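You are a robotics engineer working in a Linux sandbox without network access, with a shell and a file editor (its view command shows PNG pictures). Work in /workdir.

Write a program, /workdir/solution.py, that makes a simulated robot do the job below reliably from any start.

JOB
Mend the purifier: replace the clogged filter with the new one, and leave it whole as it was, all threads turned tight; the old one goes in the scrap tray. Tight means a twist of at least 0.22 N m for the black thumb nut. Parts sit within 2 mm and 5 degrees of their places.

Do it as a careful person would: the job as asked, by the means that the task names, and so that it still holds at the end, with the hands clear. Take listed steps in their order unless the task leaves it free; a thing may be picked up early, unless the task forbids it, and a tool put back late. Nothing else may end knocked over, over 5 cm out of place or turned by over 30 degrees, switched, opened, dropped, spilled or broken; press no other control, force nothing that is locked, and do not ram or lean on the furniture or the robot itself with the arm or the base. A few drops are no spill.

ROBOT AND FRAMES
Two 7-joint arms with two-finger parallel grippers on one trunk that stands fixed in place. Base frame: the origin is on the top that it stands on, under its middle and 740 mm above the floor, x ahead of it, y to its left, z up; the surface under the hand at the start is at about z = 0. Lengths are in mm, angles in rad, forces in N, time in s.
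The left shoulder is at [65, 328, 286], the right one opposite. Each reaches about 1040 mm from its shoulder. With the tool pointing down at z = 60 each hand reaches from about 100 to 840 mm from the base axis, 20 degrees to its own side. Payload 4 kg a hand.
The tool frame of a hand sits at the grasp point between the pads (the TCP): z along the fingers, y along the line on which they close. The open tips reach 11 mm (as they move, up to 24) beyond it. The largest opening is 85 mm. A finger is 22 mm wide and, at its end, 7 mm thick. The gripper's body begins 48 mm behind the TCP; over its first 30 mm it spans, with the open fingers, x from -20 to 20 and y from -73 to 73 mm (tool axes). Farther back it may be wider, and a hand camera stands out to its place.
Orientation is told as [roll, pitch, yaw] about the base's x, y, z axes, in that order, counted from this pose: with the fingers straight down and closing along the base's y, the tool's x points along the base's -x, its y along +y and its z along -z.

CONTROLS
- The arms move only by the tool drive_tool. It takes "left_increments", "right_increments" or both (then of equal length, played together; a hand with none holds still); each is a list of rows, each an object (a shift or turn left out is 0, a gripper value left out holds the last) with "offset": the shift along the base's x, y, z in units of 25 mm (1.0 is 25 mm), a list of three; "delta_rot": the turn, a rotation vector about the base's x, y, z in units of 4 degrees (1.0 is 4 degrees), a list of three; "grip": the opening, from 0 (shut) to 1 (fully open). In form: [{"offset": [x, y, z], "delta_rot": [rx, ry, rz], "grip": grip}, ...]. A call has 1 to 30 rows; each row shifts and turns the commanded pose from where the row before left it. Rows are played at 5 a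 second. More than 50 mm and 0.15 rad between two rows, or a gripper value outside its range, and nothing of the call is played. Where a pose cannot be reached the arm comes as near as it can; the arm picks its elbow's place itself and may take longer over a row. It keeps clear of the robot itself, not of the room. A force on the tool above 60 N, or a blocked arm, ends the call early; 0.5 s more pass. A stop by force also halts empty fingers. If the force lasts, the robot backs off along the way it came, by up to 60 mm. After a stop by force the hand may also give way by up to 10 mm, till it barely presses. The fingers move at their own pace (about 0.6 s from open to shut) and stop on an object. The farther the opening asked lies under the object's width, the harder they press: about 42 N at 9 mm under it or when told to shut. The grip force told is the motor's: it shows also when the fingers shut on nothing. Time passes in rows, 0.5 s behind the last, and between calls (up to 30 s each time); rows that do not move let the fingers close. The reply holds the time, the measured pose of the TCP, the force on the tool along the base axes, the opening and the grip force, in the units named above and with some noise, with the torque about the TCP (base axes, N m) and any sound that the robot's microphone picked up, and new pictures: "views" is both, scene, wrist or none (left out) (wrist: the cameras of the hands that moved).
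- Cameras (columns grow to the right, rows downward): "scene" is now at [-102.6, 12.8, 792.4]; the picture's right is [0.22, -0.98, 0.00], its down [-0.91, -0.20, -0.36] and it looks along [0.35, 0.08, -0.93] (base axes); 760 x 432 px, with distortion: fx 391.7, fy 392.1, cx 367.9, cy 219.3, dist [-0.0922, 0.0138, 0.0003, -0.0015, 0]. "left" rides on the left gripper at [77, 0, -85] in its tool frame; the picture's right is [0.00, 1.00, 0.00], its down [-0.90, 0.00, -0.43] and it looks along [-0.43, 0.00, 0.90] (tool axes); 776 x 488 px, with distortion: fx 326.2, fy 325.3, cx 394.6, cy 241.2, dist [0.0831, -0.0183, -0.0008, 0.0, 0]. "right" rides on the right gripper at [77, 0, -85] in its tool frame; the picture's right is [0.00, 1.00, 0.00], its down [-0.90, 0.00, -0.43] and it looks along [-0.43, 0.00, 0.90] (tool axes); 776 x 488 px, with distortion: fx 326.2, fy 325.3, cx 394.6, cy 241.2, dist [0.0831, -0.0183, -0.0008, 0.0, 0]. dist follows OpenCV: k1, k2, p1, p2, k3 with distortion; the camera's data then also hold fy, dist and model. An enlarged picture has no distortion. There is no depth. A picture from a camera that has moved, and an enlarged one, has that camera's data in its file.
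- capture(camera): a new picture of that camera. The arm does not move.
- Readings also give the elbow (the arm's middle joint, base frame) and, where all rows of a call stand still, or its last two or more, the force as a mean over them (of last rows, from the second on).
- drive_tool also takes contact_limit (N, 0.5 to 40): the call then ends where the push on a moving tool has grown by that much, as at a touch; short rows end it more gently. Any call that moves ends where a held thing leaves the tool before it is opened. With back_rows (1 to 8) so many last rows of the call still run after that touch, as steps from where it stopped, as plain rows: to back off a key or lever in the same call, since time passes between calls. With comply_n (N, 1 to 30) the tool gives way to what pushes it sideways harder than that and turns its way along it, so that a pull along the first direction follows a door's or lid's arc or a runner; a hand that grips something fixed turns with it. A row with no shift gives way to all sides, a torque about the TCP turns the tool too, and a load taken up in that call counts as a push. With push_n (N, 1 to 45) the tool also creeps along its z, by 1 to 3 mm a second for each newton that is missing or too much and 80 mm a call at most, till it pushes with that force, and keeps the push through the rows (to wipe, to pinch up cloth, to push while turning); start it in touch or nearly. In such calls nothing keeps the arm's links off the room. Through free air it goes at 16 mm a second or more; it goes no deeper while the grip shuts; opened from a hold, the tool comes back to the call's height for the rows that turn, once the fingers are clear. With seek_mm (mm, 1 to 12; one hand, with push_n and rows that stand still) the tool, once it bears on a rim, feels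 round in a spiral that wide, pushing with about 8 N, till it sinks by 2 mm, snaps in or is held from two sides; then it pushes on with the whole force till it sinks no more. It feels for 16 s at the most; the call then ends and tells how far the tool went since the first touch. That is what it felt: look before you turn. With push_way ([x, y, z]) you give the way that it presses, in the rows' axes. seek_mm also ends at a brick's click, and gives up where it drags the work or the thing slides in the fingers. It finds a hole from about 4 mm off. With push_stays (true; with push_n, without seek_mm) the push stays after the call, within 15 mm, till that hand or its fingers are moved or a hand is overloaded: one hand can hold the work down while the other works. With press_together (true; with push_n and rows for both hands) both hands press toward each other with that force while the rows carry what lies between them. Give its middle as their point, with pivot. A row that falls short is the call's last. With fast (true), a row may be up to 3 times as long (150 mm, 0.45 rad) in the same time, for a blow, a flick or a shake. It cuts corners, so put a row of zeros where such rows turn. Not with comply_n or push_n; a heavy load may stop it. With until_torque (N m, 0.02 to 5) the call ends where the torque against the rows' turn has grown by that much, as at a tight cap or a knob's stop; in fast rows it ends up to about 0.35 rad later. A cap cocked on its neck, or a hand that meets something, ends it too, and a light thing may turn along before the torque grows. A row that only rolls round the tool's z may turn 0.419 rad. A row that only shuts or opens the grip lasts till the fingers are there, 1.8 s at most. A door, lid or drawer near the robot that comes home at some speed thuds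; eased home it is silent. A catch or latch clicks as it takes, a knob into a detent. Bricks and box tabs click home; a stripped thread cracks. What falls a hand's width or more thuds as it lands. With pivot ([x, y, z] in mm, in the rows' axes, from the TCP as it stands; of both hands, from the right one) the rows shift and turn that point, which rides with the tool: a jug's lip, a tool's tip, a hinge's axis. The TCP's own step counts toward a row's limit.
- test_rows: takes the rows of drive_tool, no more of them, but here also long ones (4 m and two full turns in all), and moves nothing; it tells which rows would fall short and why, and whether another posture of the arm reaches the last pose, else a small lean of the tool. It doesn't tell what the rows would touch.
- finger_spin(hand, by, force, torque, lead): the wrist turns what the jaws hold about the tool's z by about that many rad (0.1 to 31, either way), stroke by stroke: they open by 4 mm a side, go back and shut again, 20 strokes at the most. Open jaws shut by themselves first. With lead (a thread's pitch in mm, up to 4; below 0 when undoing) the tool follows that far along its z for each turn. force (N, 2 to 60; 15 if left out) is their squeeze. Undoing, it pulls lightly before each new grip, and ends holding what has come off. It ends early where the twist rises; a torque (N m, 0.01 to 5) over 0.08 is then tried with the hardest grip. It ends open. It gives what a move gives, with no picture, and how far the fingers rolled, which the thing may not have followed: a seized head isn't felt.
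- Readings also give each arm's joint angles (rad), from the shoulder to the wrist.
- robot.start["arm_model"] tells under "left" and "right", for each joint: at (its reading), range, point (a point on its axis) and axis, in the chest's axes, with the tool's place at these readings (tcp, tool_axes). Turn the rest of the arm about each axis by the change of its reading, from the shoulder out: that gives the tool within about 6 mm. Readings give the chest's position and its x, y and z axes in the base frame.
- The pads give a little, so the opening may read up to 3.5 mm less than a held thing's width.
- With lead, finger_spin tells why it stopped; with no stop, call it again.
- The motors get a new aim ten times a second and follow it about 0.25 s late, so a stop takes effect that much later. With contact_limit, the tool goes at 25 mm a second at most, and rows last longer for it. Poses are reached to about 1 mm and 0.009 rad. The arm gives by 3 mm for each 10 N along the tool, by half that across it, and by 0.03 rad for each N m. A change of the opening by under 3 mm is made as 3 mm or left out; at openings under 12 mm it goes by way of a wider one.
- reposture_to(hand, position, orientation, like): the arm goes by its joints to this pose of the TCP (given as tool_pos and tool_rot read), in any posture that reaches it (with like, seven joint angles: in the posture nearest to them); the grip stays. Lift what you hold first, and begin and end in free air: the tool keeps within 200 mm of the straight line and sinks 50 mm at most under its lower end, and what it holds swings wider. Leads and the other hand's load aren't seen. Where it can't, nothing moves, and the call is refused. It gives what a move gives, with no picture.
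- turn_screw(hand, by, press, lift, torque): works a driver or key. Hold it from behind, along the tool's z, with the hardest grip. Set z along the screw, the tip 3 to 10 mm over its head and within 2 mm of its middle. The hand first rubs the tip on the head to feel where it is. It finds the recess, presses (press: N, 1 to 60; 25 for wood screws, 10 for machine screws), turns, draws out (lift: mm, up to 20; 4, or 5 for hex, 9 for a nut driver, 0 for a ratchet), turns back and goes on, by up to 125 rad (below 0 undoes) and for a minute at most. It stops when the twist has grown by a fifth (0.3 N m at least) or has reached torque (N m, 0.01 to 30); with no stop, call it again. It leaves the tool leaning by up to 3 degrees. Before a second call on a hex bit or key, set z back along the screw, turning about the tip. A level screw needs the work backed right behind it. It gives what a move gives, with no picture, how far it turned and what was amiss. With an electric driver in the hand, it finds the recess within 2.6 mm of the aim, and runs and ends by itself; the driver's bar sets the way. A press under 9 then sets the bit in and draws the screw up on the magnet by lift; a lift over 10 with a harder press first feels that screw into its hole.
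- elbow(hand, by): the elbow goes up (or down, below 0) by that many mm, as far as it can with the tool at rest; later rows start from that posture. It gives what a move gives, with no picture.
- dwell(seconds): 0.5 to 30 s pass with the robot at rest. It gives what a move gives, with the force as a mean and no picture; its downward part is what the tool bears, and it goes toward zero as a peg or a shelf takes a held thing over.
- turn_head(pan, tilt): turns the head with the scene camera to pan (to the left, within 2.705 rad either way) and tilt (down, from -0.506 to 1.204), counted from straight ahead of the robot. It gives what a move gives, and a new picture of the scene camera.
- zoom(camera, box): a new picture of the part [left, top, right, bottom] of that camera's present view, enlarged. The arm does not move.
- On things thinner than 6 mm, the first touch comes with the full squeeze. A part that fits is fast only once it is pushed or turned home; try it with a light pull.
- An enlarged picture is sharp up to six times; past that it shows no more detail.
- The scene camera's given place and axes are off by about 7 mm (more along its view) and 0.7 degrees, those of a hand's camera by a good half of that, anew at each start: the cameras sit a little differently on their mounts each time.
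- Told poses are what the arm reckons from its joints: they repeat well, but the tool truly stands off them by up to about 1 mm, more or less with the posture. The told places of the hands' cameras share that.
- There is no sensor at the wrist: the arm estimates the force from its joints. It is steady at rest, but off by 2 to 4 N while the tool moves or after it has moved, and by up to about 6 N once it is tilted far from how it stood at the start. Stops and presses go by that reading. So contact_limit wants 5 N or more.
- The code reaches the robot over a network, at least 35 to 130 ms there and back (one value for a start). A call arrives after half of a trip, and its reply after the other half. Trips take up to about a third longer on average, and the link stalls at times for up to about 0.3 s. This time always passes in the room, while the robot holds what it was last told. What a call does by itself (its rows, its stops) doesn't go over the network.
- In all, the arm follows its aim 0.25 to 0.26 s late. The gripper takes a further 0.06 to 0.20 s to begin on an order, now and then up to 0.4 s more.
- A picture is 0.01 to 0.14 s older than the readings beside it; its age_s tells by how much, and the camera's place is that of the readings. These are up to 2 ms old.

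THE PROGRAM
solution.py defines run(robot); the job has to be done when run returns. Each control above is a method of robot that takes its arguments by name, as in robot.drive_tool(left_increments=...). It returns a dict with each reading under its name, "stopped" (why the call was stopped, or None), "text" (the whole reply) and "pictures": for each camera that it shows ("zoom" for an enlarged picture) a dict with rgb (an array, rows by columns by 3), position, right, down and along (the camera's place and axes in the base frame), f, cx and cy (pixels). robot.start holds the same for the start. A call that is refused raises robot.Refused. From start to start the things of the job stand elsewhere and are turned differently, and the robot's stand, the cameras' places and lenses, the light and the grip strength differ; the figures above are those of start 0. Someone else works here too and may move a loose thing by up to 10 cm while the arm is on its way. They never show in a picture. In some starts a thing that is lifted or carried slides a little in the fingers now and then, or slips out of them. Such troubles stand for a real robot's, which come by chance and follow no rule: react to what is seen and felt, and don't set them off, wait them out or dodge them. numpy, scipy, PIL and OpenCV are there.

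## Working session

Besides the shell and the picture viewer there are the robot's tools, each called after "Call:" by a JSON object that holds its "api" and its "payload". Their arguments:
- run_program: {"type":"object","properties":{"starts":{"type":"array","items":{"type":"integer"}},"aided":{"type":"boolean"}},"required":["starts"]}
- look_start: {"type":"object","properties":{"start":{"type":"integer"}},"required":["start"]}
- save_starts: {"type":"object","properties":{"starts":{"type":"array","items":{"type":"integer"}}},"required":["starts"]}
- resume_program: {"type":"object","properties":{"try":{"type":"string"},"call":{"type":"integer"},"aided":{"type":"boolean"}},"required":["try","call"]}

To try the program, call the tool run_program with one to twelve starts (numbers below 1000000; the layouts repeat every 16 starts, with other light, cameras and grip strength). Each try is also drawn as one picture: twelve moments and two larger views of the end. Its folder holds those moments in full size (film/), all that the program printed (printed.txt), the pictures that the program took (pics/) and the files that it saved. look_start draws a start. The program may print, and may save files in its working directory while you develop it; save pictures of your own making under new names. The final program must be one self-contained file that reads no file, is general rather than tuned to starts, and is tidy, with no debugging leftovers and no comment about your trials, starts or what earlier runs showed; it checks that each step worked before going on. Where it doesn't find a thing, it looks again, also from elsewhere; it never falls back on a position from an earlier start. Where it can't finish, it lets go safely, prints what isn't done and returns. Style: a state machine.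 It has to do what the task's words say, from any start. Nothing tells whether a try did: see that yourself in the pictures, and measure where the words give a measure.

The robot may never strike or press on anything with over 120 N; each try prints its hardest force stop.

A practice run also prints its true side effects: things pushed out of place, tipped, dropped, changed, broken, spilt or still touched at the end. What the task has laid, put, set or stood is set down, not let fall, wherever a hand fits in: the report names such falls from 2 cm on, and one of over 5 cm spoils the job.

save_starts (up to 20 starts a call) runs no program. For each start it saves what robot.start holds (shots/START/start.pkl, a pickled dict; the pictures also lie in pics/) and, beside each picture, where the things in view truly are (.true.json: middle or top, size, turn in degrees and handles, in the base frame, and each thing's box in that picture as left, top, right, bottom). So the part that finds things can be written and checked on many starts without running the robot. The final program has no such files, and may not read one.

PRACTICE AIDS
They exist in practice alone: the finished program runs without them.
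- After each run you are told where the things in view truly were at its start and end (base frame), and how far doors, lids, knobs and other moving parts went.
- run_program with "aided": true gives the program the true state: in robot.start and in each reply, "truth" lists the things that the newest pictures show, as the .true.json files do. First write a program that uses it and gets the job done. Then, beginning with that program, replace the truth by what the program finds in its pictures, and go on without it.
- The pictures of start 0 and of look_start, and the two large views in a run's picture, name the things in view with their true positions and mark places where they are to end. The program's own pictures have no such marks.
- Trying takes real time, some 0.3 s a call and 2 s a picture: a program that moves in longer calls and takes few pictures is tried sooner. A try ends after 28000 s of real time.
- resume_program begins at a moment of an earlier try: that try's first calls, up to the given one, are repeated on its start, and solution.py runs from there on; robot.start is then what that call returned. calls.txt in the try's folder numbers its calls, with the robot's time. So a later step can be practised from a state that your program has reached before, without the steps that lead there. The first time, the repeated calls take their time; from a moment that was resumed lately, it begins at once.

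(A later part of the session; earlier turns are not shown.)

Call:
{"api": "run_program", "payload": {"starts": [1,3,4,5,8,10], "aided": true}}

```text
start 1: the program ran to its end; ended at 682 s after 225 calls; force stops 0; side effects: none; picture: runs/035_start1/film.png
truly, at the start (base frame, mm): blue purifier housing middle [182.0, 70.0, 51.0], turned -107.0 degrees; new filter middle [86.0, 211.0, 20.0], turned -39.0 degrees; steel filter guard middle [182.0, 70.0, 62.0], turned -107.0 degrees; black thumb nut middle [182.0, 70.0, 99.0], turned -107.0 degrees; clogged filter middle [182.0, 70.0, 54.0], turned -107.0 degrees; scrap top [151.0, -155.0, 4.0], turned -107.0 degrees; leaflet middle [453.0, 84.0, 133.0], turned -74.0 degrees; small white push button middle [303.0, 530.0, 18.0], turned -90.0 degrees; yellow push button middle [228.0, 495.0, 18.0], turned -90.0 degrees; leaflet middle [466.0, 770.0, 133.0], turned -90.0 degrees; scrap tray middle [151.0, -155.0, 18.0], turned -107.0 degrees; red push button middle [68.0, 495.0, 18.0], turned -90.0 degrees
truly, at the end (base frame, mm): blue purifier housing middle [181.0, 71.0, 51.0], turned -107.0 degrees; steel filter guard middle [182.0, 70.0, 62.0], turned -151.0 degrees; black thumb nut middle [181.0, 71.0, 99.0], turned -153.0 degrees; clogged filter middle [150.0, -156.0, 24.0], turned -105.0 degrees; scrap top [151.0, -155.0, 4.0], turned -107.0 degrees; leaflet middle [453.0, 84.0, 133.0], turned -74.0 degrees; scrap tray middle [151.0, -155.0, 18.0], turned -107.0 degrees
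The thumb nut took a twist of about 0.48 N m.
The purifier is mended.

start 3: the program ran to its end; ended at 775 s after 287 calls; force stops 0; side effects: none; picture: runs/035_start3/film.png
truly, at the start (base frame, mm): blue purifier housing middle [160.0, 16.0, 51.0], turned -97.0 degrees; new filter middle [59.0, 190.0, 20.0], turned 125.0 degrees; steel filter guard middle [160.0, 16.0, 62.0], turned -97.0 degrees; black thumb nut middle [160.0, 16.0, 99.0], turned -97.0 degrees; scrap top [203.0, -193.0, 4.0], turned -84.0 degrees; leaflet middle [413.0, 155.0, 133.0], turned -103.0 degrees; scrap tray middle [203.0, -193.0, 18.0], turned -84.0 degrees; small white push button middle [303.0, 480.0, 18.0], turned -90.0 degrees; yellow push button middle [228.0, 445.0, 18.0], turned -90.0 degrees
truly, at the end (base frame, mm): blue purifier housing middle [159.0, 17.0, 51.0], turned -97.0 degrees; steel filter guard middle [159.0, 17.0, 62.0], turned -97.0 degrees; black thumb nut middle [159.0, 17.0, 99.0], turned 135.0 degrees; clogged filter middle [203.0, -193.0, 24.0], turned 130.0 degrees; scrap top [203.0, -193.0, 4.0], turned -84.0 degrees; scrap tray middle [203.0, -193.0, 18.0], turned -84.0 degrees; leaflet middle [413.0, 155.0, 133.0], turned -103.0 degrees
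Setback while trying to put the clogged filter in the scrap tray: the scrap tray is not in sight
Setback while trying to find what is missing: the right hand did not arrive (stopped in row 1 (right hand): the arm was blocked (upper arm on something outside); the commanded pose is now the measured one)
The thumb nut took a twist of about 0.47 N m.
The purifier is mended.

start 4: the program ran to its end; ended at 446 s after 175 calls; force stops 0; side effects: none; picture: runs/035_start4/film.png
truly, at the start (base frame, mm): blue purifier housing middle [226.0, 103.0, 51.0], turned -87.0 degrees; new filter middle [87.0, 199.0, 20.0], turned -90.0 degrees; steel filter guard middle [226.0, 103.0, 62.0], turned -87.0 degrees; black thumb nut middle [226.0, 103.0, 99.0], turned -87.0 degrees; clogged filter middle [226.0, 103.0, 54.0], turned -87.0 degrees; scrap top [181.0, -81.0, 4.0], turned -88.0 degrees; leaflet middle [467.0, 720.0, 133.0], turned -90.0 degrees; leaflet middle [460.0, 107.0, 133.0], turned -87.0 degrees; small white push button middle [303.0, 480.0, 18.0], turned -90.0 degrees; blue push button middle [228.0, 515.0, 18.0], turned -90.0 degrees; yellow push button middle [228.0, 445.0, 18.0], turned -90.0 degrees; scrap tray middle [181.0, -81.0, 18.0], turned -88.0 degrees; wooden controller case middle [178.0, 720.0, 29.0], turned -90.0 degrees
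truly, at the end (base frame, mm): blue purifier housing middle [226.0, 103.0, 51.0], turned -87.0 degrees; new filter middle [92.0, 185.0, 20.0], turned -150.0 degrees; black thumb nut middle [213.0, 234.0, 9.0], turned 168.0 degrees; clogged filter middle [181.0, -81.0, 24.0], turned -60.0 degrees; scrap top [181.0, -81.0, 4.0], turned -88.0 degrees; red push button middle [68.0, 445.0, 18.0], turned -90.0 degrees; blue push button middle [148.0, 445.0, 18.0], turned -90.0 degrees; scrap tray middle [181.0, -81.0, 18.0], turned -88.0 degrees; yellow push button middle [228.0, 445.0, 18.0], turned -90.0 degrees; yellow push button middle [68.0, 515.0, 18.0], turned -90.0 degrees; leaflet middle [460.0, 107.0, 133.0], turned -87.0 degrees; blue push button middle [228.0, 515.0, 18.0], turned -90.0 degrees
Setback while trying to put the clogged filter in the scrap tray: the clogged filter has slipped out of the fingers
Setback while trying to put the new filter on: the right hand did not arrive (it fell short)
Setback while trying to recover from a setback: the right hand did not arrive (it fell short)
Setback while trying to recover from a setback: the right hand did not arrive (it fell short)
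Setback while trying to recover from a setback: the right hand did not arrive (it fell short)
Setback while trying to recover from a setback: the right hand did not arrive (it fell short)
Setback while trying to recover from a setback: the right hand did not arrive (it fell short)
Setback while trying to recover from a setback: the right hand did not arrive (it fell short)
Setback while trying to recover from a setback: the right hand did not arrive (it fell short)
Not done: put the new filter on; put the guard back; put the thumb nut back; run the thumb nut down its thread; turn the thumb nut tight

start 5: the program ran to its end; ended at 716 s after 250 calls; force stops 0; side effects: none; picture: runs/035_start5/film.png
truly, at the start (base frame, mm): blue purifier housing middle [252.0, 55.0, 51.0], turned -82.0 degrees; new filter middle [193.0, 205.0, 20.0], turned 17.0 degrees; steel filter guard middle [252.0, 55.0, 62.0], turned -82.0 degrees; black thumb nut middle [252.0, 55.0, 99.0], turned -82.0 degrees; clogged filter middle [252.0, 55.0, 54.0], turned -82.0 degrees; scrap top [68.0, -171.0, 4.0], turned -81.0 degrees; leaflet middle [440.0, 53.0, 133.0], turned -90.0 degrees; small white push button middle [303.0, 480.0, 18.0], turned -90.0 degrees; yellow push button middle [228.0, 445.0, 18.0], turned -90.0 degrees; blue push button middle [228.0, 515.0, 18.0], turned -90.0 degrees
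truly, at the end (base frame, mm): blue purifier housing middle [253.0, 56.0, 51.0], turned -82.0 degrees; new filter middle [252.0, 55.0, 54.0], turned 17.0 degrees; steel filter guard middle [252.0, 55.0, 62.0], turned -112.0 degrees; black thumb nut middle [253.0, 56.0, 99.0], turned 156.0 degrees; clogged filter middle [68.0, -173.0, 24.0], turned -97.0 degrees; scrap top [68.0, -171.0, 4.0], turned -81.0 degrees; leaflet middle [440.0, 53.0, 133.0], turned -90.0 degrees; scrap tray middle [68.0, -171.0, 18.0], turned -81.0 degrees
The thumb nut took a twist of about 0.55 N m.
The purifier is mended.

start 8: the program ran to its end; ended at 703 s after 258 calls; force stops 0; side effects: none; picture: runs/035_start8/film.png
truly, at the start (base frame, mm): blue purifier housing middle [149.0, 144.0, 51.0], turned -88.0 degrees; new filter middle [271.0, 244.0, 20.0], turned 75.0 degrees; steel filter guard middle [149.0, 144.0, 62.0], turned -88.0 degrees; black thumb nut middle [149.0, 144.0, 99.0], turned -88.0 degrees; scrap top [134.0, -131.0, 4.0], turned -86.0 degrees; leaflet middle [396.0, -51.0, 133.0], turned -82.0 degrees; small white push button middle [303.0, 480.0, 18.0], turned -90.0 degrees; leaflet middle [466.0, 720.0, 133.0], turned -90.0 degrees; yellow push button middle [228.0, 445.0, 18.0], turned -90.0 degrees; blue push button middle [228.0, 515.0, 18.0], turned -90.0 degrees; scrap tray middle [134.0, -131.0, 18.0], turned -86.0 degrees; wooden controller case middle [178.0, 720.0, 29.0], turned -90.0 degrees
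truly, at the end (base frame, mm): blue purifier housing middle [149.0, 144.0, 51.0], turned -89.0 degrees; new filter middle [150.0, 144.0, 54.0], turned 74.0 degrees; steel filter guard middle [149.0, 143.0, 62.0], turned 17.0 degrees; black thumb nut middle [149.0, 144.0, 99.0], turned -103.0 degrees; clogged filter middle [136.0, -132.0, 24.0], turned -13.0 degrees; scrap top [134.0, -131.0, 4.0], turned -86.0 degrees; leaflet middle [396.0, -51.0, 133.0], turned -82.0 degrees; scrap tray middle [134.0, -131.0, 18.0], turned -86.0 degrees; yellow push button middle [228.0, 445.0, 18.0], turned -90.0 degrees; small white push button middle [303.0, 480.0, 18.0], turned -90.0 degrees
The thumb nut took a twist of about 0.52 N m.
The purifier is mended.

start 10: the program ran to its end; ended at 681 s after 233 calls; force stops 0; side effects: none; picture: runs/035_start10/film.png
truly, at the start (base frame, mm): blue purifier housing middle [178.0, -104.0, 51.0], turned 69.0 degrees; new filter middle [183.0, -265.0, 20.0], turned 94.0 degrees; steel filter guard middle [178.0, -104.0, 62.0], turned 69.0 degrees; black thumb nut middle [178.0, -104.0, 99.0], turned 69.0 degrees; scrap top [11.0, -148.0, 4.0], turned 83.0 degrees; red push button middle [102.0, -565.0, 18.0], turned 90.0 degrees
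truly, at the end (base frame, mm): blue purifier housing middle [177.0, -104.0, 51.0], turned 66.0 degrees; steel filter guard middle [177.0, -104.0, 62.0], turned 36.0 degrees; black thumb nut middle [177.0, -104.0, 99.0], turned 15.0 degrees; clogged filter middle [10.0, -149.0, 24.0], turned 72.0 degrees; scrap top [11.0, -148.0, 4.0], turned 83.0 degrees; scrap tray middle [11.0, -148.0, 18.0], turned 83.0 degrees; leaflet middle [-190.0, -142.0, 133.0], turned 96.0 degrees
The thumb nut took a twist of about 0.53 N m.
The purifier is mended.
```

```bash
cd /workdir; sed -n '/===== scrap_old/,$p' runs/035_start4/log.txt | grep -v "RES\|test ok" | sed -E 's/F \[[^]]*\] Mz [-0-9.]+//' | cut -c1-170 | awk 'NR<28 || NR>50' | head -75
```

```text
===== scrap_old_filter ['clogged filter']
94 t340 drive_ r 7r [274.6 -46.9 164.6] [0 -0 -0.99]  gap 78.0 q7 1.3 E [127 -224 688]   
95 t342 drive_ r 7r [226.7 103.8 164.7] [0 -0 -0.99]  gap 78.0 q7 1.0 E [124 -134 653]   
96 capt H[226 103]z0y-87 F[87 199]z0y-90 G[332 -223]z0y-87 N[213 234]z0y168 O[226 103]z34y-87 T[181 -81]z0y-88
   FIND purifier housing r16 [226.1 103 0] yaw 4 tilt 0 sup 1.00 n1 err [0.1 -0 0] 0.4s
97 t344 drive_ r 4r [226.4 103.2 104.4] [0 -0 -0.99]  gap 78.0 q7 1.0 E [133 -103 632]   
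98 capt H[226 103]z0y-87 F[87 199]z0y-90 G[332 -223]z0y-87 N[213 234]z0y168 O[226 103]z34y-87 T[181 -81]z0y-88
   FIND clogged filter r16 [226.4 103.8 54] yaw -0 tilt 0 sup 0.80 n1 err [0.4 0.8 0] 0.4s
99 t346 drive_ r 1r [227.7 104.4 105.4] [0 -0 -0.99]  gap 78.0 q7 1.0 E [133 -102 632]   
100 t347 drive_ r 1r [226.4 104.5 105] [0 -0 -0.99]  gap 78.0 q7 1.0 E [133 -102 632]   
101 t348 drive_ r 1r [226.8 103.3 105.1] [0 -0 -0.99]  gap 78.0 q7 1.0 E [133 -103 633]   
102 t348 drive_ r 1r [226.8 103.5 105.2] [0 -0 -0.99]  gap 78.0 q7 1.0 E [133 -103 633]   
103 t352 drive_ r 13r contact_limit=10.0 [225.5 103.9 66.3] [0 -0 -0.99]  gap 78.0 q7 1.0 E [142 -82 616]   
104 t353 drive_ r 1r [225.9 103.9 66.5] [0 -0 -0.99]  gap 55.7 q7 1.0 E [142 -82 616]   
105 t355 drive_ r 5r [225.6 103.4 159.8] [0 -0 -0.99]  gap 0.0 q7 1.0 E [122 -131 651]  STOP stopped in row 5 (right hand): the held thing left the tool; the commanded po
PRINT Setback while trying to put the clogged filter in the scrap tray: the clogged filter has slipped out of the fingers
===== recover []
106 t356 drive_ r 1r [225.9 103.4 164.8] [0 -0 -0.99]  gap 0.0 q7 1.0 E [121 -133 653]   
===== search []
107 capt H[226 103]z0y-87 F[87 199]z0y-90 G[332 -223]z0y-87 N[213 234]z0y168 O[226 103]z34y-89 T[181 -81]z0y-88
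   FIND clogged filter r200 [226.2 103.3 54] yaw -0 tilt 0 sup 0.70 n1 err [0.2 0.3 0] 5.3s
109 t363 drive_ r 8r [225.7 103.1 164.6] [-0 -0 -1.99]  gap 85.2 q7 0.2 E [90 -118 648]   
110 t365 drive_ r 7r [225.4 102.9 164.4] [-0 -0 -2.86]  gap 85.2 q7 -0.6 E [59 -105 641]   
111 t367 drive_ r 7r [225.7 103.3 165] [0 -0 2.67]  gap 85.2 q7 -1.2 E [31 -89 629]   
112 capt H[226 103]z0y-87 F[87 199]z0y-90 G[332 -223]z0y-87 N[213 234]z0y168 O[226 103]z34y-89 T[181 -81]z0y-88
   FIND clogged filter r40 [226.3 102.1 54] yaw -0 tilt 0 sup 0.73 n1 err [0.3 -0.9 0] 1.3s
114 t371 drive_ r 8r [225.5 103.4 164.9] [0 -0 -2.61]  gap 85.2 q7 -0.4 E [68 -109 644]   
135 t400 drive_ r 16r contact_limit=7.0 [180.7 -81 36.4] [0 0 -0.47]  gap 55.2 q7 1.6 E [156 -147 652]  STOP stopped in row 15 (right hand): the force on the tool changed
136 t401 drive_ r 1r [180.7 -81 36.4] [0 0 -0.47]  gap 72.0 q7 1.6 E [156 -147 652]   
137 t403 drive_ r 7r [181 -80.9 164.7] [0 0 -0.47]  gap 72.0 q7 1.6 E [93 -279 702]   
138 capt H[226 103]z0y-87 F[87 199]z0y-90 G[332 -223]z0y-87 N[213 234]z0y168 O[181 -81]z4y-60 T[181 -81]z0y-88
   FIND clogged filter r16 [181 -80.5 24] yaw -27 tilt 0 sup 0.88 n1 err [-0 0.5 0] 0.4s
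===== fit_new_filter []
139   test right hand would fall short: row 10, 11 (row 10: the arm would meet the other arm; short by 6.0 mm and 0.0 rad; another posture of
140   test right hand would fall short: row 10, 11 (row 10: the arm would meet the other arm; short by 5.0 mm and 0.0 rad; another posture of
141   test right hand would fall short: row 10, 11 (row 10: the arm would meet the other arm; short by 6.0 mm and 0.0 rad; another posture of
144 t407 drive_ r 8r [169.6 -38.2 164.6] [-0 -0 -1.43]  gap 78.0 q7 0.6 E [89 -244 697]   
145 t409 drive_ r 8r [152.2 19.1 164.5] [0 -0 -2.3]  gap 78.0 q7 -0.4 E [76 -199 685]   
146 t411 drive_ r 8r [88.1 196.1 164.9] [0 -0 -2.3]  gap 78.0 q7 -0.6 E [49 -77 622]   
147 capt H[226 103]z0y-87 F[87 199]z0y-90 G[332 -223]z0y-87 N[213 234]z0y168 O[181 -81]z4y-60 T[181 -81]z0y-88
   FIND new filter r16 [86.9 198.3 20] yaw -0 tilt 0 sup 0.90 n2 err [-0.1 -0.7 0] 0.5s
148 t414 drive_ r 6r [86 197.7 69.9] [0 -0 -2.3]  gap 78.0 q7 -0.5 E [46 -35 585]   
149 t414 drive_ r 1r [87.3 197.9 71.6] [0 -0 -2.3]  gap 78.0 q7 -0.5 E [46 -36 586]   
150 t415 drive_ r 1r [87.2 199 71.4] [0 -0 -2.3]  gap 78.0 q7 -0.5 E [46 -35 586]   
151 t416 drive_ r 1r [85.9 197.5 71.4] [0 -0 -2.3]  gap 78.0 q7 -0.5 E [46 -36 586]   
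152 capt H[226 103]z0y-87 F[87 199]z0y-90 G[332 -223]z0y-87 N[213 234]z0y168 O[181 -81]z4y-60 T[181 -81]z0y-88
   FIND new filter r16 [87.4 198.4 20] yaw -0 tilt 0 sup 0.86 n1 err [0.4 -0.6 0] 0.3s
153 t417 drive_ r 1r [87.3 197.8 71.4] [0 -0 -2.3]  gap 78.0 q7 -0.5 E [46 -36 586]   
154 t418 drive_ r 1r [87 198.8 71.3] [0 -0 -2.3]  gap 78.0 q7 -0.5 E [46 -35 586]   
155 t419 drive_ r 1r [87 198.6 71.3] [0 -0 -2.3]  gap 78.0 q7 -0.5 E [46 -35 586]   
156 t422 drive_ r 13r contact_limit=10.0 [87.7 198.5 32.1] [0 -0 -2.3]  gap 78.0 q7 -0.5 E [49 -17 566]   
157 t424 drive_ r 1r [87.8 198.6 32.4] [0 -0 -2.3]  gap 55.9 q7 -0.5 E [49 -17 567]   
158 t426 drive_ r 7r [87.4 198.2 136.6] [0 -0 -2.3]  gap 55.9 q7 -0.6 E [48 -65 612]   
PRINT Setback while trying to put the new filter on: the right hand did not arrive (it fell short)
===== recover []
159 t427 drive_ r 3r [87.4 198.2 136.1] [0 -0 -2.3]  gap 55.9 q7 -0.6 E [48 -64 612]   
PRINT Setback while trying to recover from a setback: the right hand did not arrive (it fell short)
===== recover []
160 t427 drive_ r 3r [87.4 198.3 136.2] [0 -0 -2.3]  gap 55.9 q7 -0.6 E [48 -64 612]   
PRINT Setback while trying to recover from a setback: the right hand did not arrive (it fell short)
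===== recover []
161 t428 drive_ r 3r [87.4 198.3 136.2] [0 -0 -2.3]  gap 55.9 q7 -0.6 E [48 -64 612]   
PRINT Setback while trying to recover from a setback: the right hand did not arrive (it fell short)
===== recover []
162 t429 drive_ r 3r [87.4 198.3 136.1] [0 -0 -2.3]  gap 55.9 q7 -0.6 E [48 -64 612]   
PRINT Setback while trying to recover from a setback: the right hand did not arrive (it fell short)
===== recover []
163 t430 drive_ r 3r [87.4 198.3 136.1] [0 -0 -2.3]  gap 55.9 q7 -0.6 E [48 -64 612]   
PRINT Setback while trying to recover from a setback: the right hand did not arrive (it fell short)
===== recover []
164 t431 drive_ r 3r [87.4 198.3 136.2] [0 -0 -2.3]  gap 55.9 q7 -0.6 E [48 -64 612]   
PRINT Setback while trying to recover from a setback: the right hand did not arrive (it fell short)
===== recover []
165 t432 drive_ r 3r [87.4 198.3 136.1] [0 -0 -2.3]  gap 55.9 q7 -0.6 E [48 -64 612]   
PRINT Setback while trying to recover from a setback: the right hand did not arrive (it fell short)
```

```bash
cd /workdir; sed -n '/===== scrap_old/,/===== fit_new/p' runs/035_start3/log.txt | grep -v "RES\|test ok" | sed -E 's/F \[[^]]*\] Mz [-0-9.]+//' | cut -c1-170 | sed -n 12,60p
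```

```text
108 t346 drive_ r 1r [162.9 17.4 104.3] [-0 -0.35 -2.57]  gap 78.5 q7 -0.0 E [71 -64 612]   
109 t349 drive_ r 13r contact_limit=10.0 [162.7 17.3 65.9] [-0 -0.35 -2.57]  gap 78.5 q7 0.0 E [80 -43 592]   
110 t350 drive_ r 1r [162.6 17.2 66.2] [-0 -0.35 -2.57]  gap 55.8 q7 0.0 E [80 -43 593]   
111 t352 drive_ r 5r [162.6 17.1 166.1] [0 -0.35 -2.58]  gap 55.8 q7 -0.1 E [64 -101 639]   
113 t354 drive_ r 7r [167.3 -106.2 266] [0 -0.35 -2.58]  gap 55.8 q7 -0.2 E [63 -252 699]   
114 t356 drive_ r 6r [201.7 -187.5 166.3] [0 -0.35 -2.58]  gap 55.8 q7 0.2 E [90 -206 687]   
115 capt H[160 17]z0y-97 F[59 190]z0y125 G[345 -178]z0y-97 N[188 147]z0y165 O[199 -189]z134y-97 T[203 -193]z0y-84
   LOAD clogged filter  err [0 -0.2 0.1] 0
   FIND scrap tray r16 none err None 1.0s
   FIND scrap tray r130 none err None 0.8s
PRINT Setback while trying to put the clogged filter in the scrap tray: the scrap tray is not in sight
===== recover []
===== search []
117 t360 drive_ r 7r [185.4 -110.7 166.1] [-0 -0.35 2.85]  gap 55.8 q7 -0.4 E [77 -199 686]   
118 t362 drive_ r 7r [167.7 -34.5 165.8] [0 -0.35 1.99]  gap 55.8 q7 -1.3 E [39 -240 696]   
119 t364 drive_ r 7r [185.1 102.3 164.8] [-0 -0.34 1.61]  gap 55.8 q7 -1.8 E [-12 -141 655]   
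120 t366 elbow r by=400 [185.3 102 165.7] [-0 -0.34 1.61]  gap 55.8 q7 -2.1 E [56 -181 679]   
121 t367 drive_ r 7r [224.1 261.2 164.5] [-0 -0.35 1.61]  gap 55.8 q7 -2.3 E [65 -64 612]   
122 capt H[160 17]z0y-97 F[59 190]z0y125 G[345 -178]z0y-97 N[188 147]z0y165 O[224 266]z133y143
   LOAD clogged filter  err [-0 -1.7 -0.7] 0
123 t370 drive_ r 5r [224.4 261.3 62.3] [-0 -0.35 1.61]  gap 55.8 q7 -2.1 E [90 -23 572]   
124 t373 drive_ r 13r contact_limit=7.0 [224.6 262.3 31.6] [-0 -0.35 1.61]  gap 55.8 q7 -2.1 E [101 -11 557]  STOP stopped in row 13 (right hand): the force on the tool c
125 t374 drive_ r 1r [224.1 261.7 31.3] [0 -0.34 1.61]  gap 72.4 q7 -2.0 E [103 -11 557]   
126 t376 drive_ r 7r [224.6 262.1 165.9] [0 -0.35 1.61]  gap 72.4 q7 -2.3 E [70 -65 612]   
127 capt H[160 17]z0y-97 F[59 190]z0y125 G[345 -178]z0y-97 N[188 147]z0y165 O[224 267]z0y143
   FIND clogged filter r16 [224.4 265.8 20] yaw 92 tilt 0 sup 0.89 n2 err [0.4 -1.2 0] 0.3s
128 capt H[160 17]z0y-97 F[59 190]z0y125 G[345 -178]z0y-97 N[188 147]z0y165 O[224 267]z0y143
   FIND scrap tray r200 none err None 0.5s
129 t379 drive_ r 8r [224.7 261.1 400.2] [0 -0.34 1.61]  gap 72.4 q7 -2.5 E [70 -111 645]   
130 t387 repost r  [399.9 -329.9 616] [-0 0.5 3.14]  gap 72.4 q7 -0.0 E [-4 -339 702]   
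131 t388 drive_ r 1r [400 -330 615.9] [-0 0.5 3.14]  gap 20.4 q7 -0.0 E [-4 -339 702]   
132 turn H[160 17]z0y-97 F[59 190]z0y125 G[345 -178]z0y-97 N[188 147]z0y165 O[224 267]z0y143
   FIND scrap tray r440 [199 -189.3 0] yaw 95 tilt 0 sup 0.70 n1 err None 1.0s
134 t394 drive_ r 8r [402 -329.1 614.4] [0.01 0.5 3.13]  gap 20.4 q7 -0.4 E [34 -437 692]  STOP stopped in row 1 (right hand): the arm was blocked (upper arm on something
PRINT Setback while trying to find what is missing: the right hand did not arrive (stopped in row 1 (right hand): the arm was blocked (upper arm on something outside); th
===== recover []
===== search []
135 capt H[160 17]z0y-97 F[59 190]z0y125 G[345 -178]z0y-97 N[188 147]z0y165 O[224 267]z0y143
   FIND scrap tray r200 none err None 0.1s
136 t395 drive_ r 1r [401.9 -327.6 613.8] [0.01 0.5 3.14]  gap 20.4 q7 -0.4 E [34 -437 692]   
137 t399 repost r  [400.1 -329.8 615.7] [0 0.5 -3.14]  gap 20.4 q7 0.0 E [-2 -336 702]   
138 t399 drive_ r 1r [399.9 -329.8 615.9] [0 0.5 -3.14]  gap 20.4 q7 0.0 E [-2 -336 702]   
139 turn H[160 17]z0y-97 F[59 190]z0y125 G[345 -178]z0y-97 N[188 147]z0y165 O[224 267]z0y143
   FIND scrap tray r440 [199 -189.3 0] yaw 95 tilt 0 sup 0.69 n1 err None 1.2s
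141 t405 drive_ r 8r [330.1 -264.3 485.4] [-0 -0.18 2.62]  gap 85.3 q7 -0.8 E [85 -368 704]   
142 t407 drive_ r 7r [258.9 -224.5 312.8] [-0 -0.18 2.62]  gap 85.3 q7 -0.5 E [3 -271 699]   
143 t409 drive_ r 7r [198 -189.5 164.8] [-0 -0.18 2.62]  gap 85.3 q7 -1.2 E [105 -377 702]   
144 t413 elbow r by=400 [198.5 -189.5 165] [-0 -0.18 2.62]  gap 85.3 q7 -0.9 E [71 -330 706]   
145 capt H[160 17]z0y-97 F[59 190]z0y125 G[345 -178]z0y-97 N[188 147]z0y165 O[224 267]z0y143 T[203 -193]z0y-84
```

```bash
cd /workdir; ls; ls src dev; wc -l src/*; cat src/a_head.py src/b_things.py
```

```text
__pycache__
dev
mont.py
pics
runs
shots
solution.py
src
src_v1
start0
dev:
base.py
build.sh
c.sh
cand.py
data.py
debug.py
draw.py
ed.py
lib.py
mont.py
rerun.py
roomview.py
show.sh
sv.py
tol.py
x_look.py
x_shapes.py
x_slip.py

src:
a_head.py
b_things.py
c_vision.py
d_room.py
e_arm.py
f_bench.py
g_worker.py
h_task.py
   51 src/a_head.py
  151 src/b_things.py
  279 src/c_vision.py
  138 src/d_room.py
  334 src/e_arm.py
   83 src/f_bench.py
  316 src/g_worker.py
  262 src/h_task.py
 1614 total
"""Replace the purifier's clogged filter.

The program is a state machine (class Mender). Lengths are in mm, angles in rad,
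forces in N, and places are in the robot's base frame.
"""
import contextlib
import itertools
import math
from collections import Counter
from dataclasses import dataclass, replace
from enum import Enum

import cv2
import numpy as np
from scipy import ndimage
from scipy.optimize import least_squares
from scipy.spatial.transform import Rotation

UP = np.array([0.0, 0.0, 1.0])
FLAT = np.array([1.0, 1.0, 0.0])
LYING = math.pi / 2     # the tilt of a part that lies on its side
TOOL_DOWN = np.diag([-1.0, 1.0, -1.0])


def wrapped(angle, period=2 * math.pi):
    return (angle + period / 2) % period - period / 2


def length(vectors):
    return np.linalg.norm(vectors, axis=-1)


def turning(yaw, tilt=0.0):
    """The matrix that tilts about y and then turns about the vertical."""
    c, s, ct, st = math.cos(yaw), math.sin(yaw), math.cos(tilt), math.sin(tilt)
    return np.array([[c * ct, -s, c * st], [s * ct, c, s * st], [-st, 0.0, ct]])


def spokes(angles):
    """Level unit vectors at these bearings."""
    return np.stack([np.cos(angles), np.sin(angles), np.zeros(len(angles))], -1)


def circle(count):
    return spokes(np.arange(count) * 2 * math.pi / count)


def level_grid(centre, reach, step):
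    """Points of a level square round the centre; rows run along x and columns along y."""
    ticks = np.arange(-math.ceil(reach / step), math.ceil(reach / step) + 1) * step
    return np.stack(np.meshgrid(ticks, ticks, [0.0], indexing="ij"), -1)[:, :, 0] + centre


# ---------------------------------------------------------------- the things of the job

@dataclass
class Place:
    """Where a thing is."""
    position: np.ndarray    # the middle of a part, or of a slab's underside
    yaw: float = 0.0        # of a slab's sides, or of the way that a tipped part's top points
    tilt: float = 0.0       # of a part's axis from upright
    support: float = 0.0    # share of its edges that the pictures bear out

    @property
    def axes(self):
        return turning(self.yaw, self.tilt)

    @property
    def axis(self):
        return self.axes[:, 2]

    @property
    def upright(self):
        return self.axis[2] > 0.7

    @property
    def lying(self):
        return abs(self.axis[2]) <= 0.7


def box_distance(offsets, yaw, half, corner):
    """Signed distance, seen from above, to a rectangle with round corners."""
    local = np.abs(offsets @ turning(yaw))[..., :2] - (np.asarray(half) - corner)
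    return length(np.maximum(local, 0)) + np.minimum(local.max(-1), 0) - corner


@dataclass(frozen=True)
class Slab:
    """A coloured thing whose outline is a rectangle with round corners."""
    name: str
    half: tuple
    corner: float
    rim: float          # height of the outline
    floor: float        # height of the face on which other things rest
    tint: tuple         # weights of red, green and blue that set it off from the table
    covered: float      # radius of the middle that other parts may cover
    roughness: float    # how far the real outline strays from this shape
    reversible = False

    def distance(self, place, points):
        return box_distance(points - place.position, place.yaw, self.half, self.corner)

    def top(self, place):
        return self.rim + 3

    def outline(self, place, eye):
        """Points of the outline, anticlockwise, its directions there, and which the eye can see."""
        inner = np.array([*self.half, 0.0]) - self.corner * FLAT
        points, normals = [], []
        for side in range(4):
            arc = spokes((side + np.linspace(0, 1, 8)) * math.pi / 2)
            here, there = np.sign(arc[3]) * inner, np.sign(np.cross(UP, arc[3])) * inner
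            line = np.linspace(here, there, 22)[1:-1]
            normals += [arc, np.tile(arc[-1], (len(line), 1))]
            points += [here + self.corner * arc, line + self.corner * arc[-1]]
        points = np.vstack(points) @ place.axes.T + place.position + self.rim * UP
        return points, np.cross(UP, np.vstack(normals)) @ place.axes.T, np.ones(len(points), bool)


@dataclass(frozen=True)
class Part:
    """A round part that sits on the purifier's rod."""
    name: str
    radius: float
    height: float
    rings: tuple        # circular edges: radius, height, and the slopes of the normals of the faces there
    flank: tuple        # its side: radius, lowest and highest height
    seat: float         # height of its underside on the purifier
    bite: float         # height at which the ends of the pads take it
    opening: float      # of the fingers round it
    roughness: float    # how far the real outline strays from this shape
    shade: tuple        # bounds of its brightness against what lies round it
    warmth: tuple = (-0.2, 0.2)     # bounds of how much redder than blue it is
    reversible: bool = False
    tint = None

    @property
    def attitudes(self):
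        """Pairs of yaw and tilt in which it can come to rest."""
        ends = 1 if self.reversible else 2
        return ([(0.0, end * math.pi) for end in range(ends)]
                + [(step * math.pi / 12, LYING) for step in range(12 * ends)])

    def rise(self, tilt):
        """How high its middle is over its lowest point."""
        return self.radius * abs(math.sin(tilt)) + self.height / 2 * abs(math.cos(tilt))

    def resting(self, point, floor, yaw=0.0, tilt=0.0):
        return Place(point * FLAT + (floor + self.rise(tilt)) * UP, yaw, tilt)

    def underside(self, place):
        return place.position[2] - self.rise(place.tilt)

    def top(self, place):
        return place.position[2] + self.rise(place.tilt)

    def distance(self, place, points):
        half = self.rise(place.tilt + math.pi / 2), self.radius
        corner = min(half) * abs(math.cos(place.tilt))
        return box_distance(points - place.position, place.yaw, half, corner)

    def outline(self, place, eye):
        """Points of its edges, their directions there, and which the eye can see."""
        eye = (eye - place.position) @ place.axes + self.height / 2 * UP
        points, directions, seen = [], [], []
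        for radius, height, *slopes in self.rings:
            out = circle(16 if radius < 8 else 32 if radius < 22 else 48)
            ring = height * UP + radius * out
            sight = (eye - ring) / length(eye - ring)[:, None]
            facing = [np.sum(sight * (math.cos(s) * out + math.sin(s) * UP), 1) for s in np.radians(slopes)]
            points.append(ring)
            directions.append(np.cross(UP, out))
            seen.append(np.max(facing, 0) > 0.08)
        radius, low, high = self.flank
        aside = math.hypot(*eye[:2])
        heights = np.arange(low + 2, high, 3.0)[:, None] * UP
        for out in spokes(math.atan2(eye[1], eye[0]) + np.array([-1, 1]) * math.acos(radius / max(aside, radius))):
            points.append(radius * out + heights)
            directions.append(np.tile(UP, (len(heights), 1)))
            seen.append(np.full(len(heights), aside > 0.7 * length(eye)))
        points = (np.vstack(points) - self.height / 2 * UP) @ place.axes.T + place.position
        return points, np.vstack(directions) @ place.axes.T, np.concatenate(seen)


HOUSING = Slab("purifier housing", (62.7, 62.7), 16.3, 30.8, 34.0, (-1.0, 0.0, 1.0), 42.0, 0.6)
TRAY = Slab("scrap tray", (75.0, 60.0), 9.0, 32.8, 4.0, (1.0, -1.0, 0.0), 0.0, 1.2)
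NUT = Part("thumb nut", 17.7, 18.0,
           rings=((17.0, 17.3, 90, 0), (17.1, 4.5, -90, 0), (4.1, 18.0, 90), (9.5, 0.0, -90), (4.1, 0.0, -90)),
           flank=(17.5, 4.0, 18.0), seat=90.0, bite=14.5, opening=56.0, roughness=0.9, shade=(0.0, 0.85))
GUARD = Part("filter guard", 35.0, 56.0,
             rings=((34.7, 42.8, 60, 0), (20.7, 54.5, 90, 0), (4.3, 55.8, 90), (34.8, 0.0, -90, 0)),
             flank=(34.8, 0.0, 43.0), seat=34.0, bite=27.0, opening=85.0, roughness=0.6, shade=(0.4, 9.0))
NEW_FILTER = Part("new filter", 28.0, 40.0,
                  rings=((27.7, 40.0, 90, 0), (10.7, 40.0, 90), (27.7, 0.0, -90, 0), (10.7, 0.0, -90)),
                  flank=(27.5, 0.0, 40.0), seat=34.0, bite=23.0, opening=78.0, roughness=0.4, shade=(0.5, 9.0),
                  reversible=True)
OLD_FILTER = replace(NEW_FILTER, name="clogged filter", shade=(0.0, 9.0), warmth=(0.2, 1.0))
PARTS = (NUT, GUARD, OLD_FILTER, NEW_FILTER)
ASSEMBLY = [NEW_FILTER, GUARD, NUT]     # what is to sit on the rod, from below
ROD_RADIUS, ROD_TOP = 4.0, 102.0
THREAD_TOP = 97.0       # the nut's underside where its thread begins to take
THREAD_PITCH = 1.25
```

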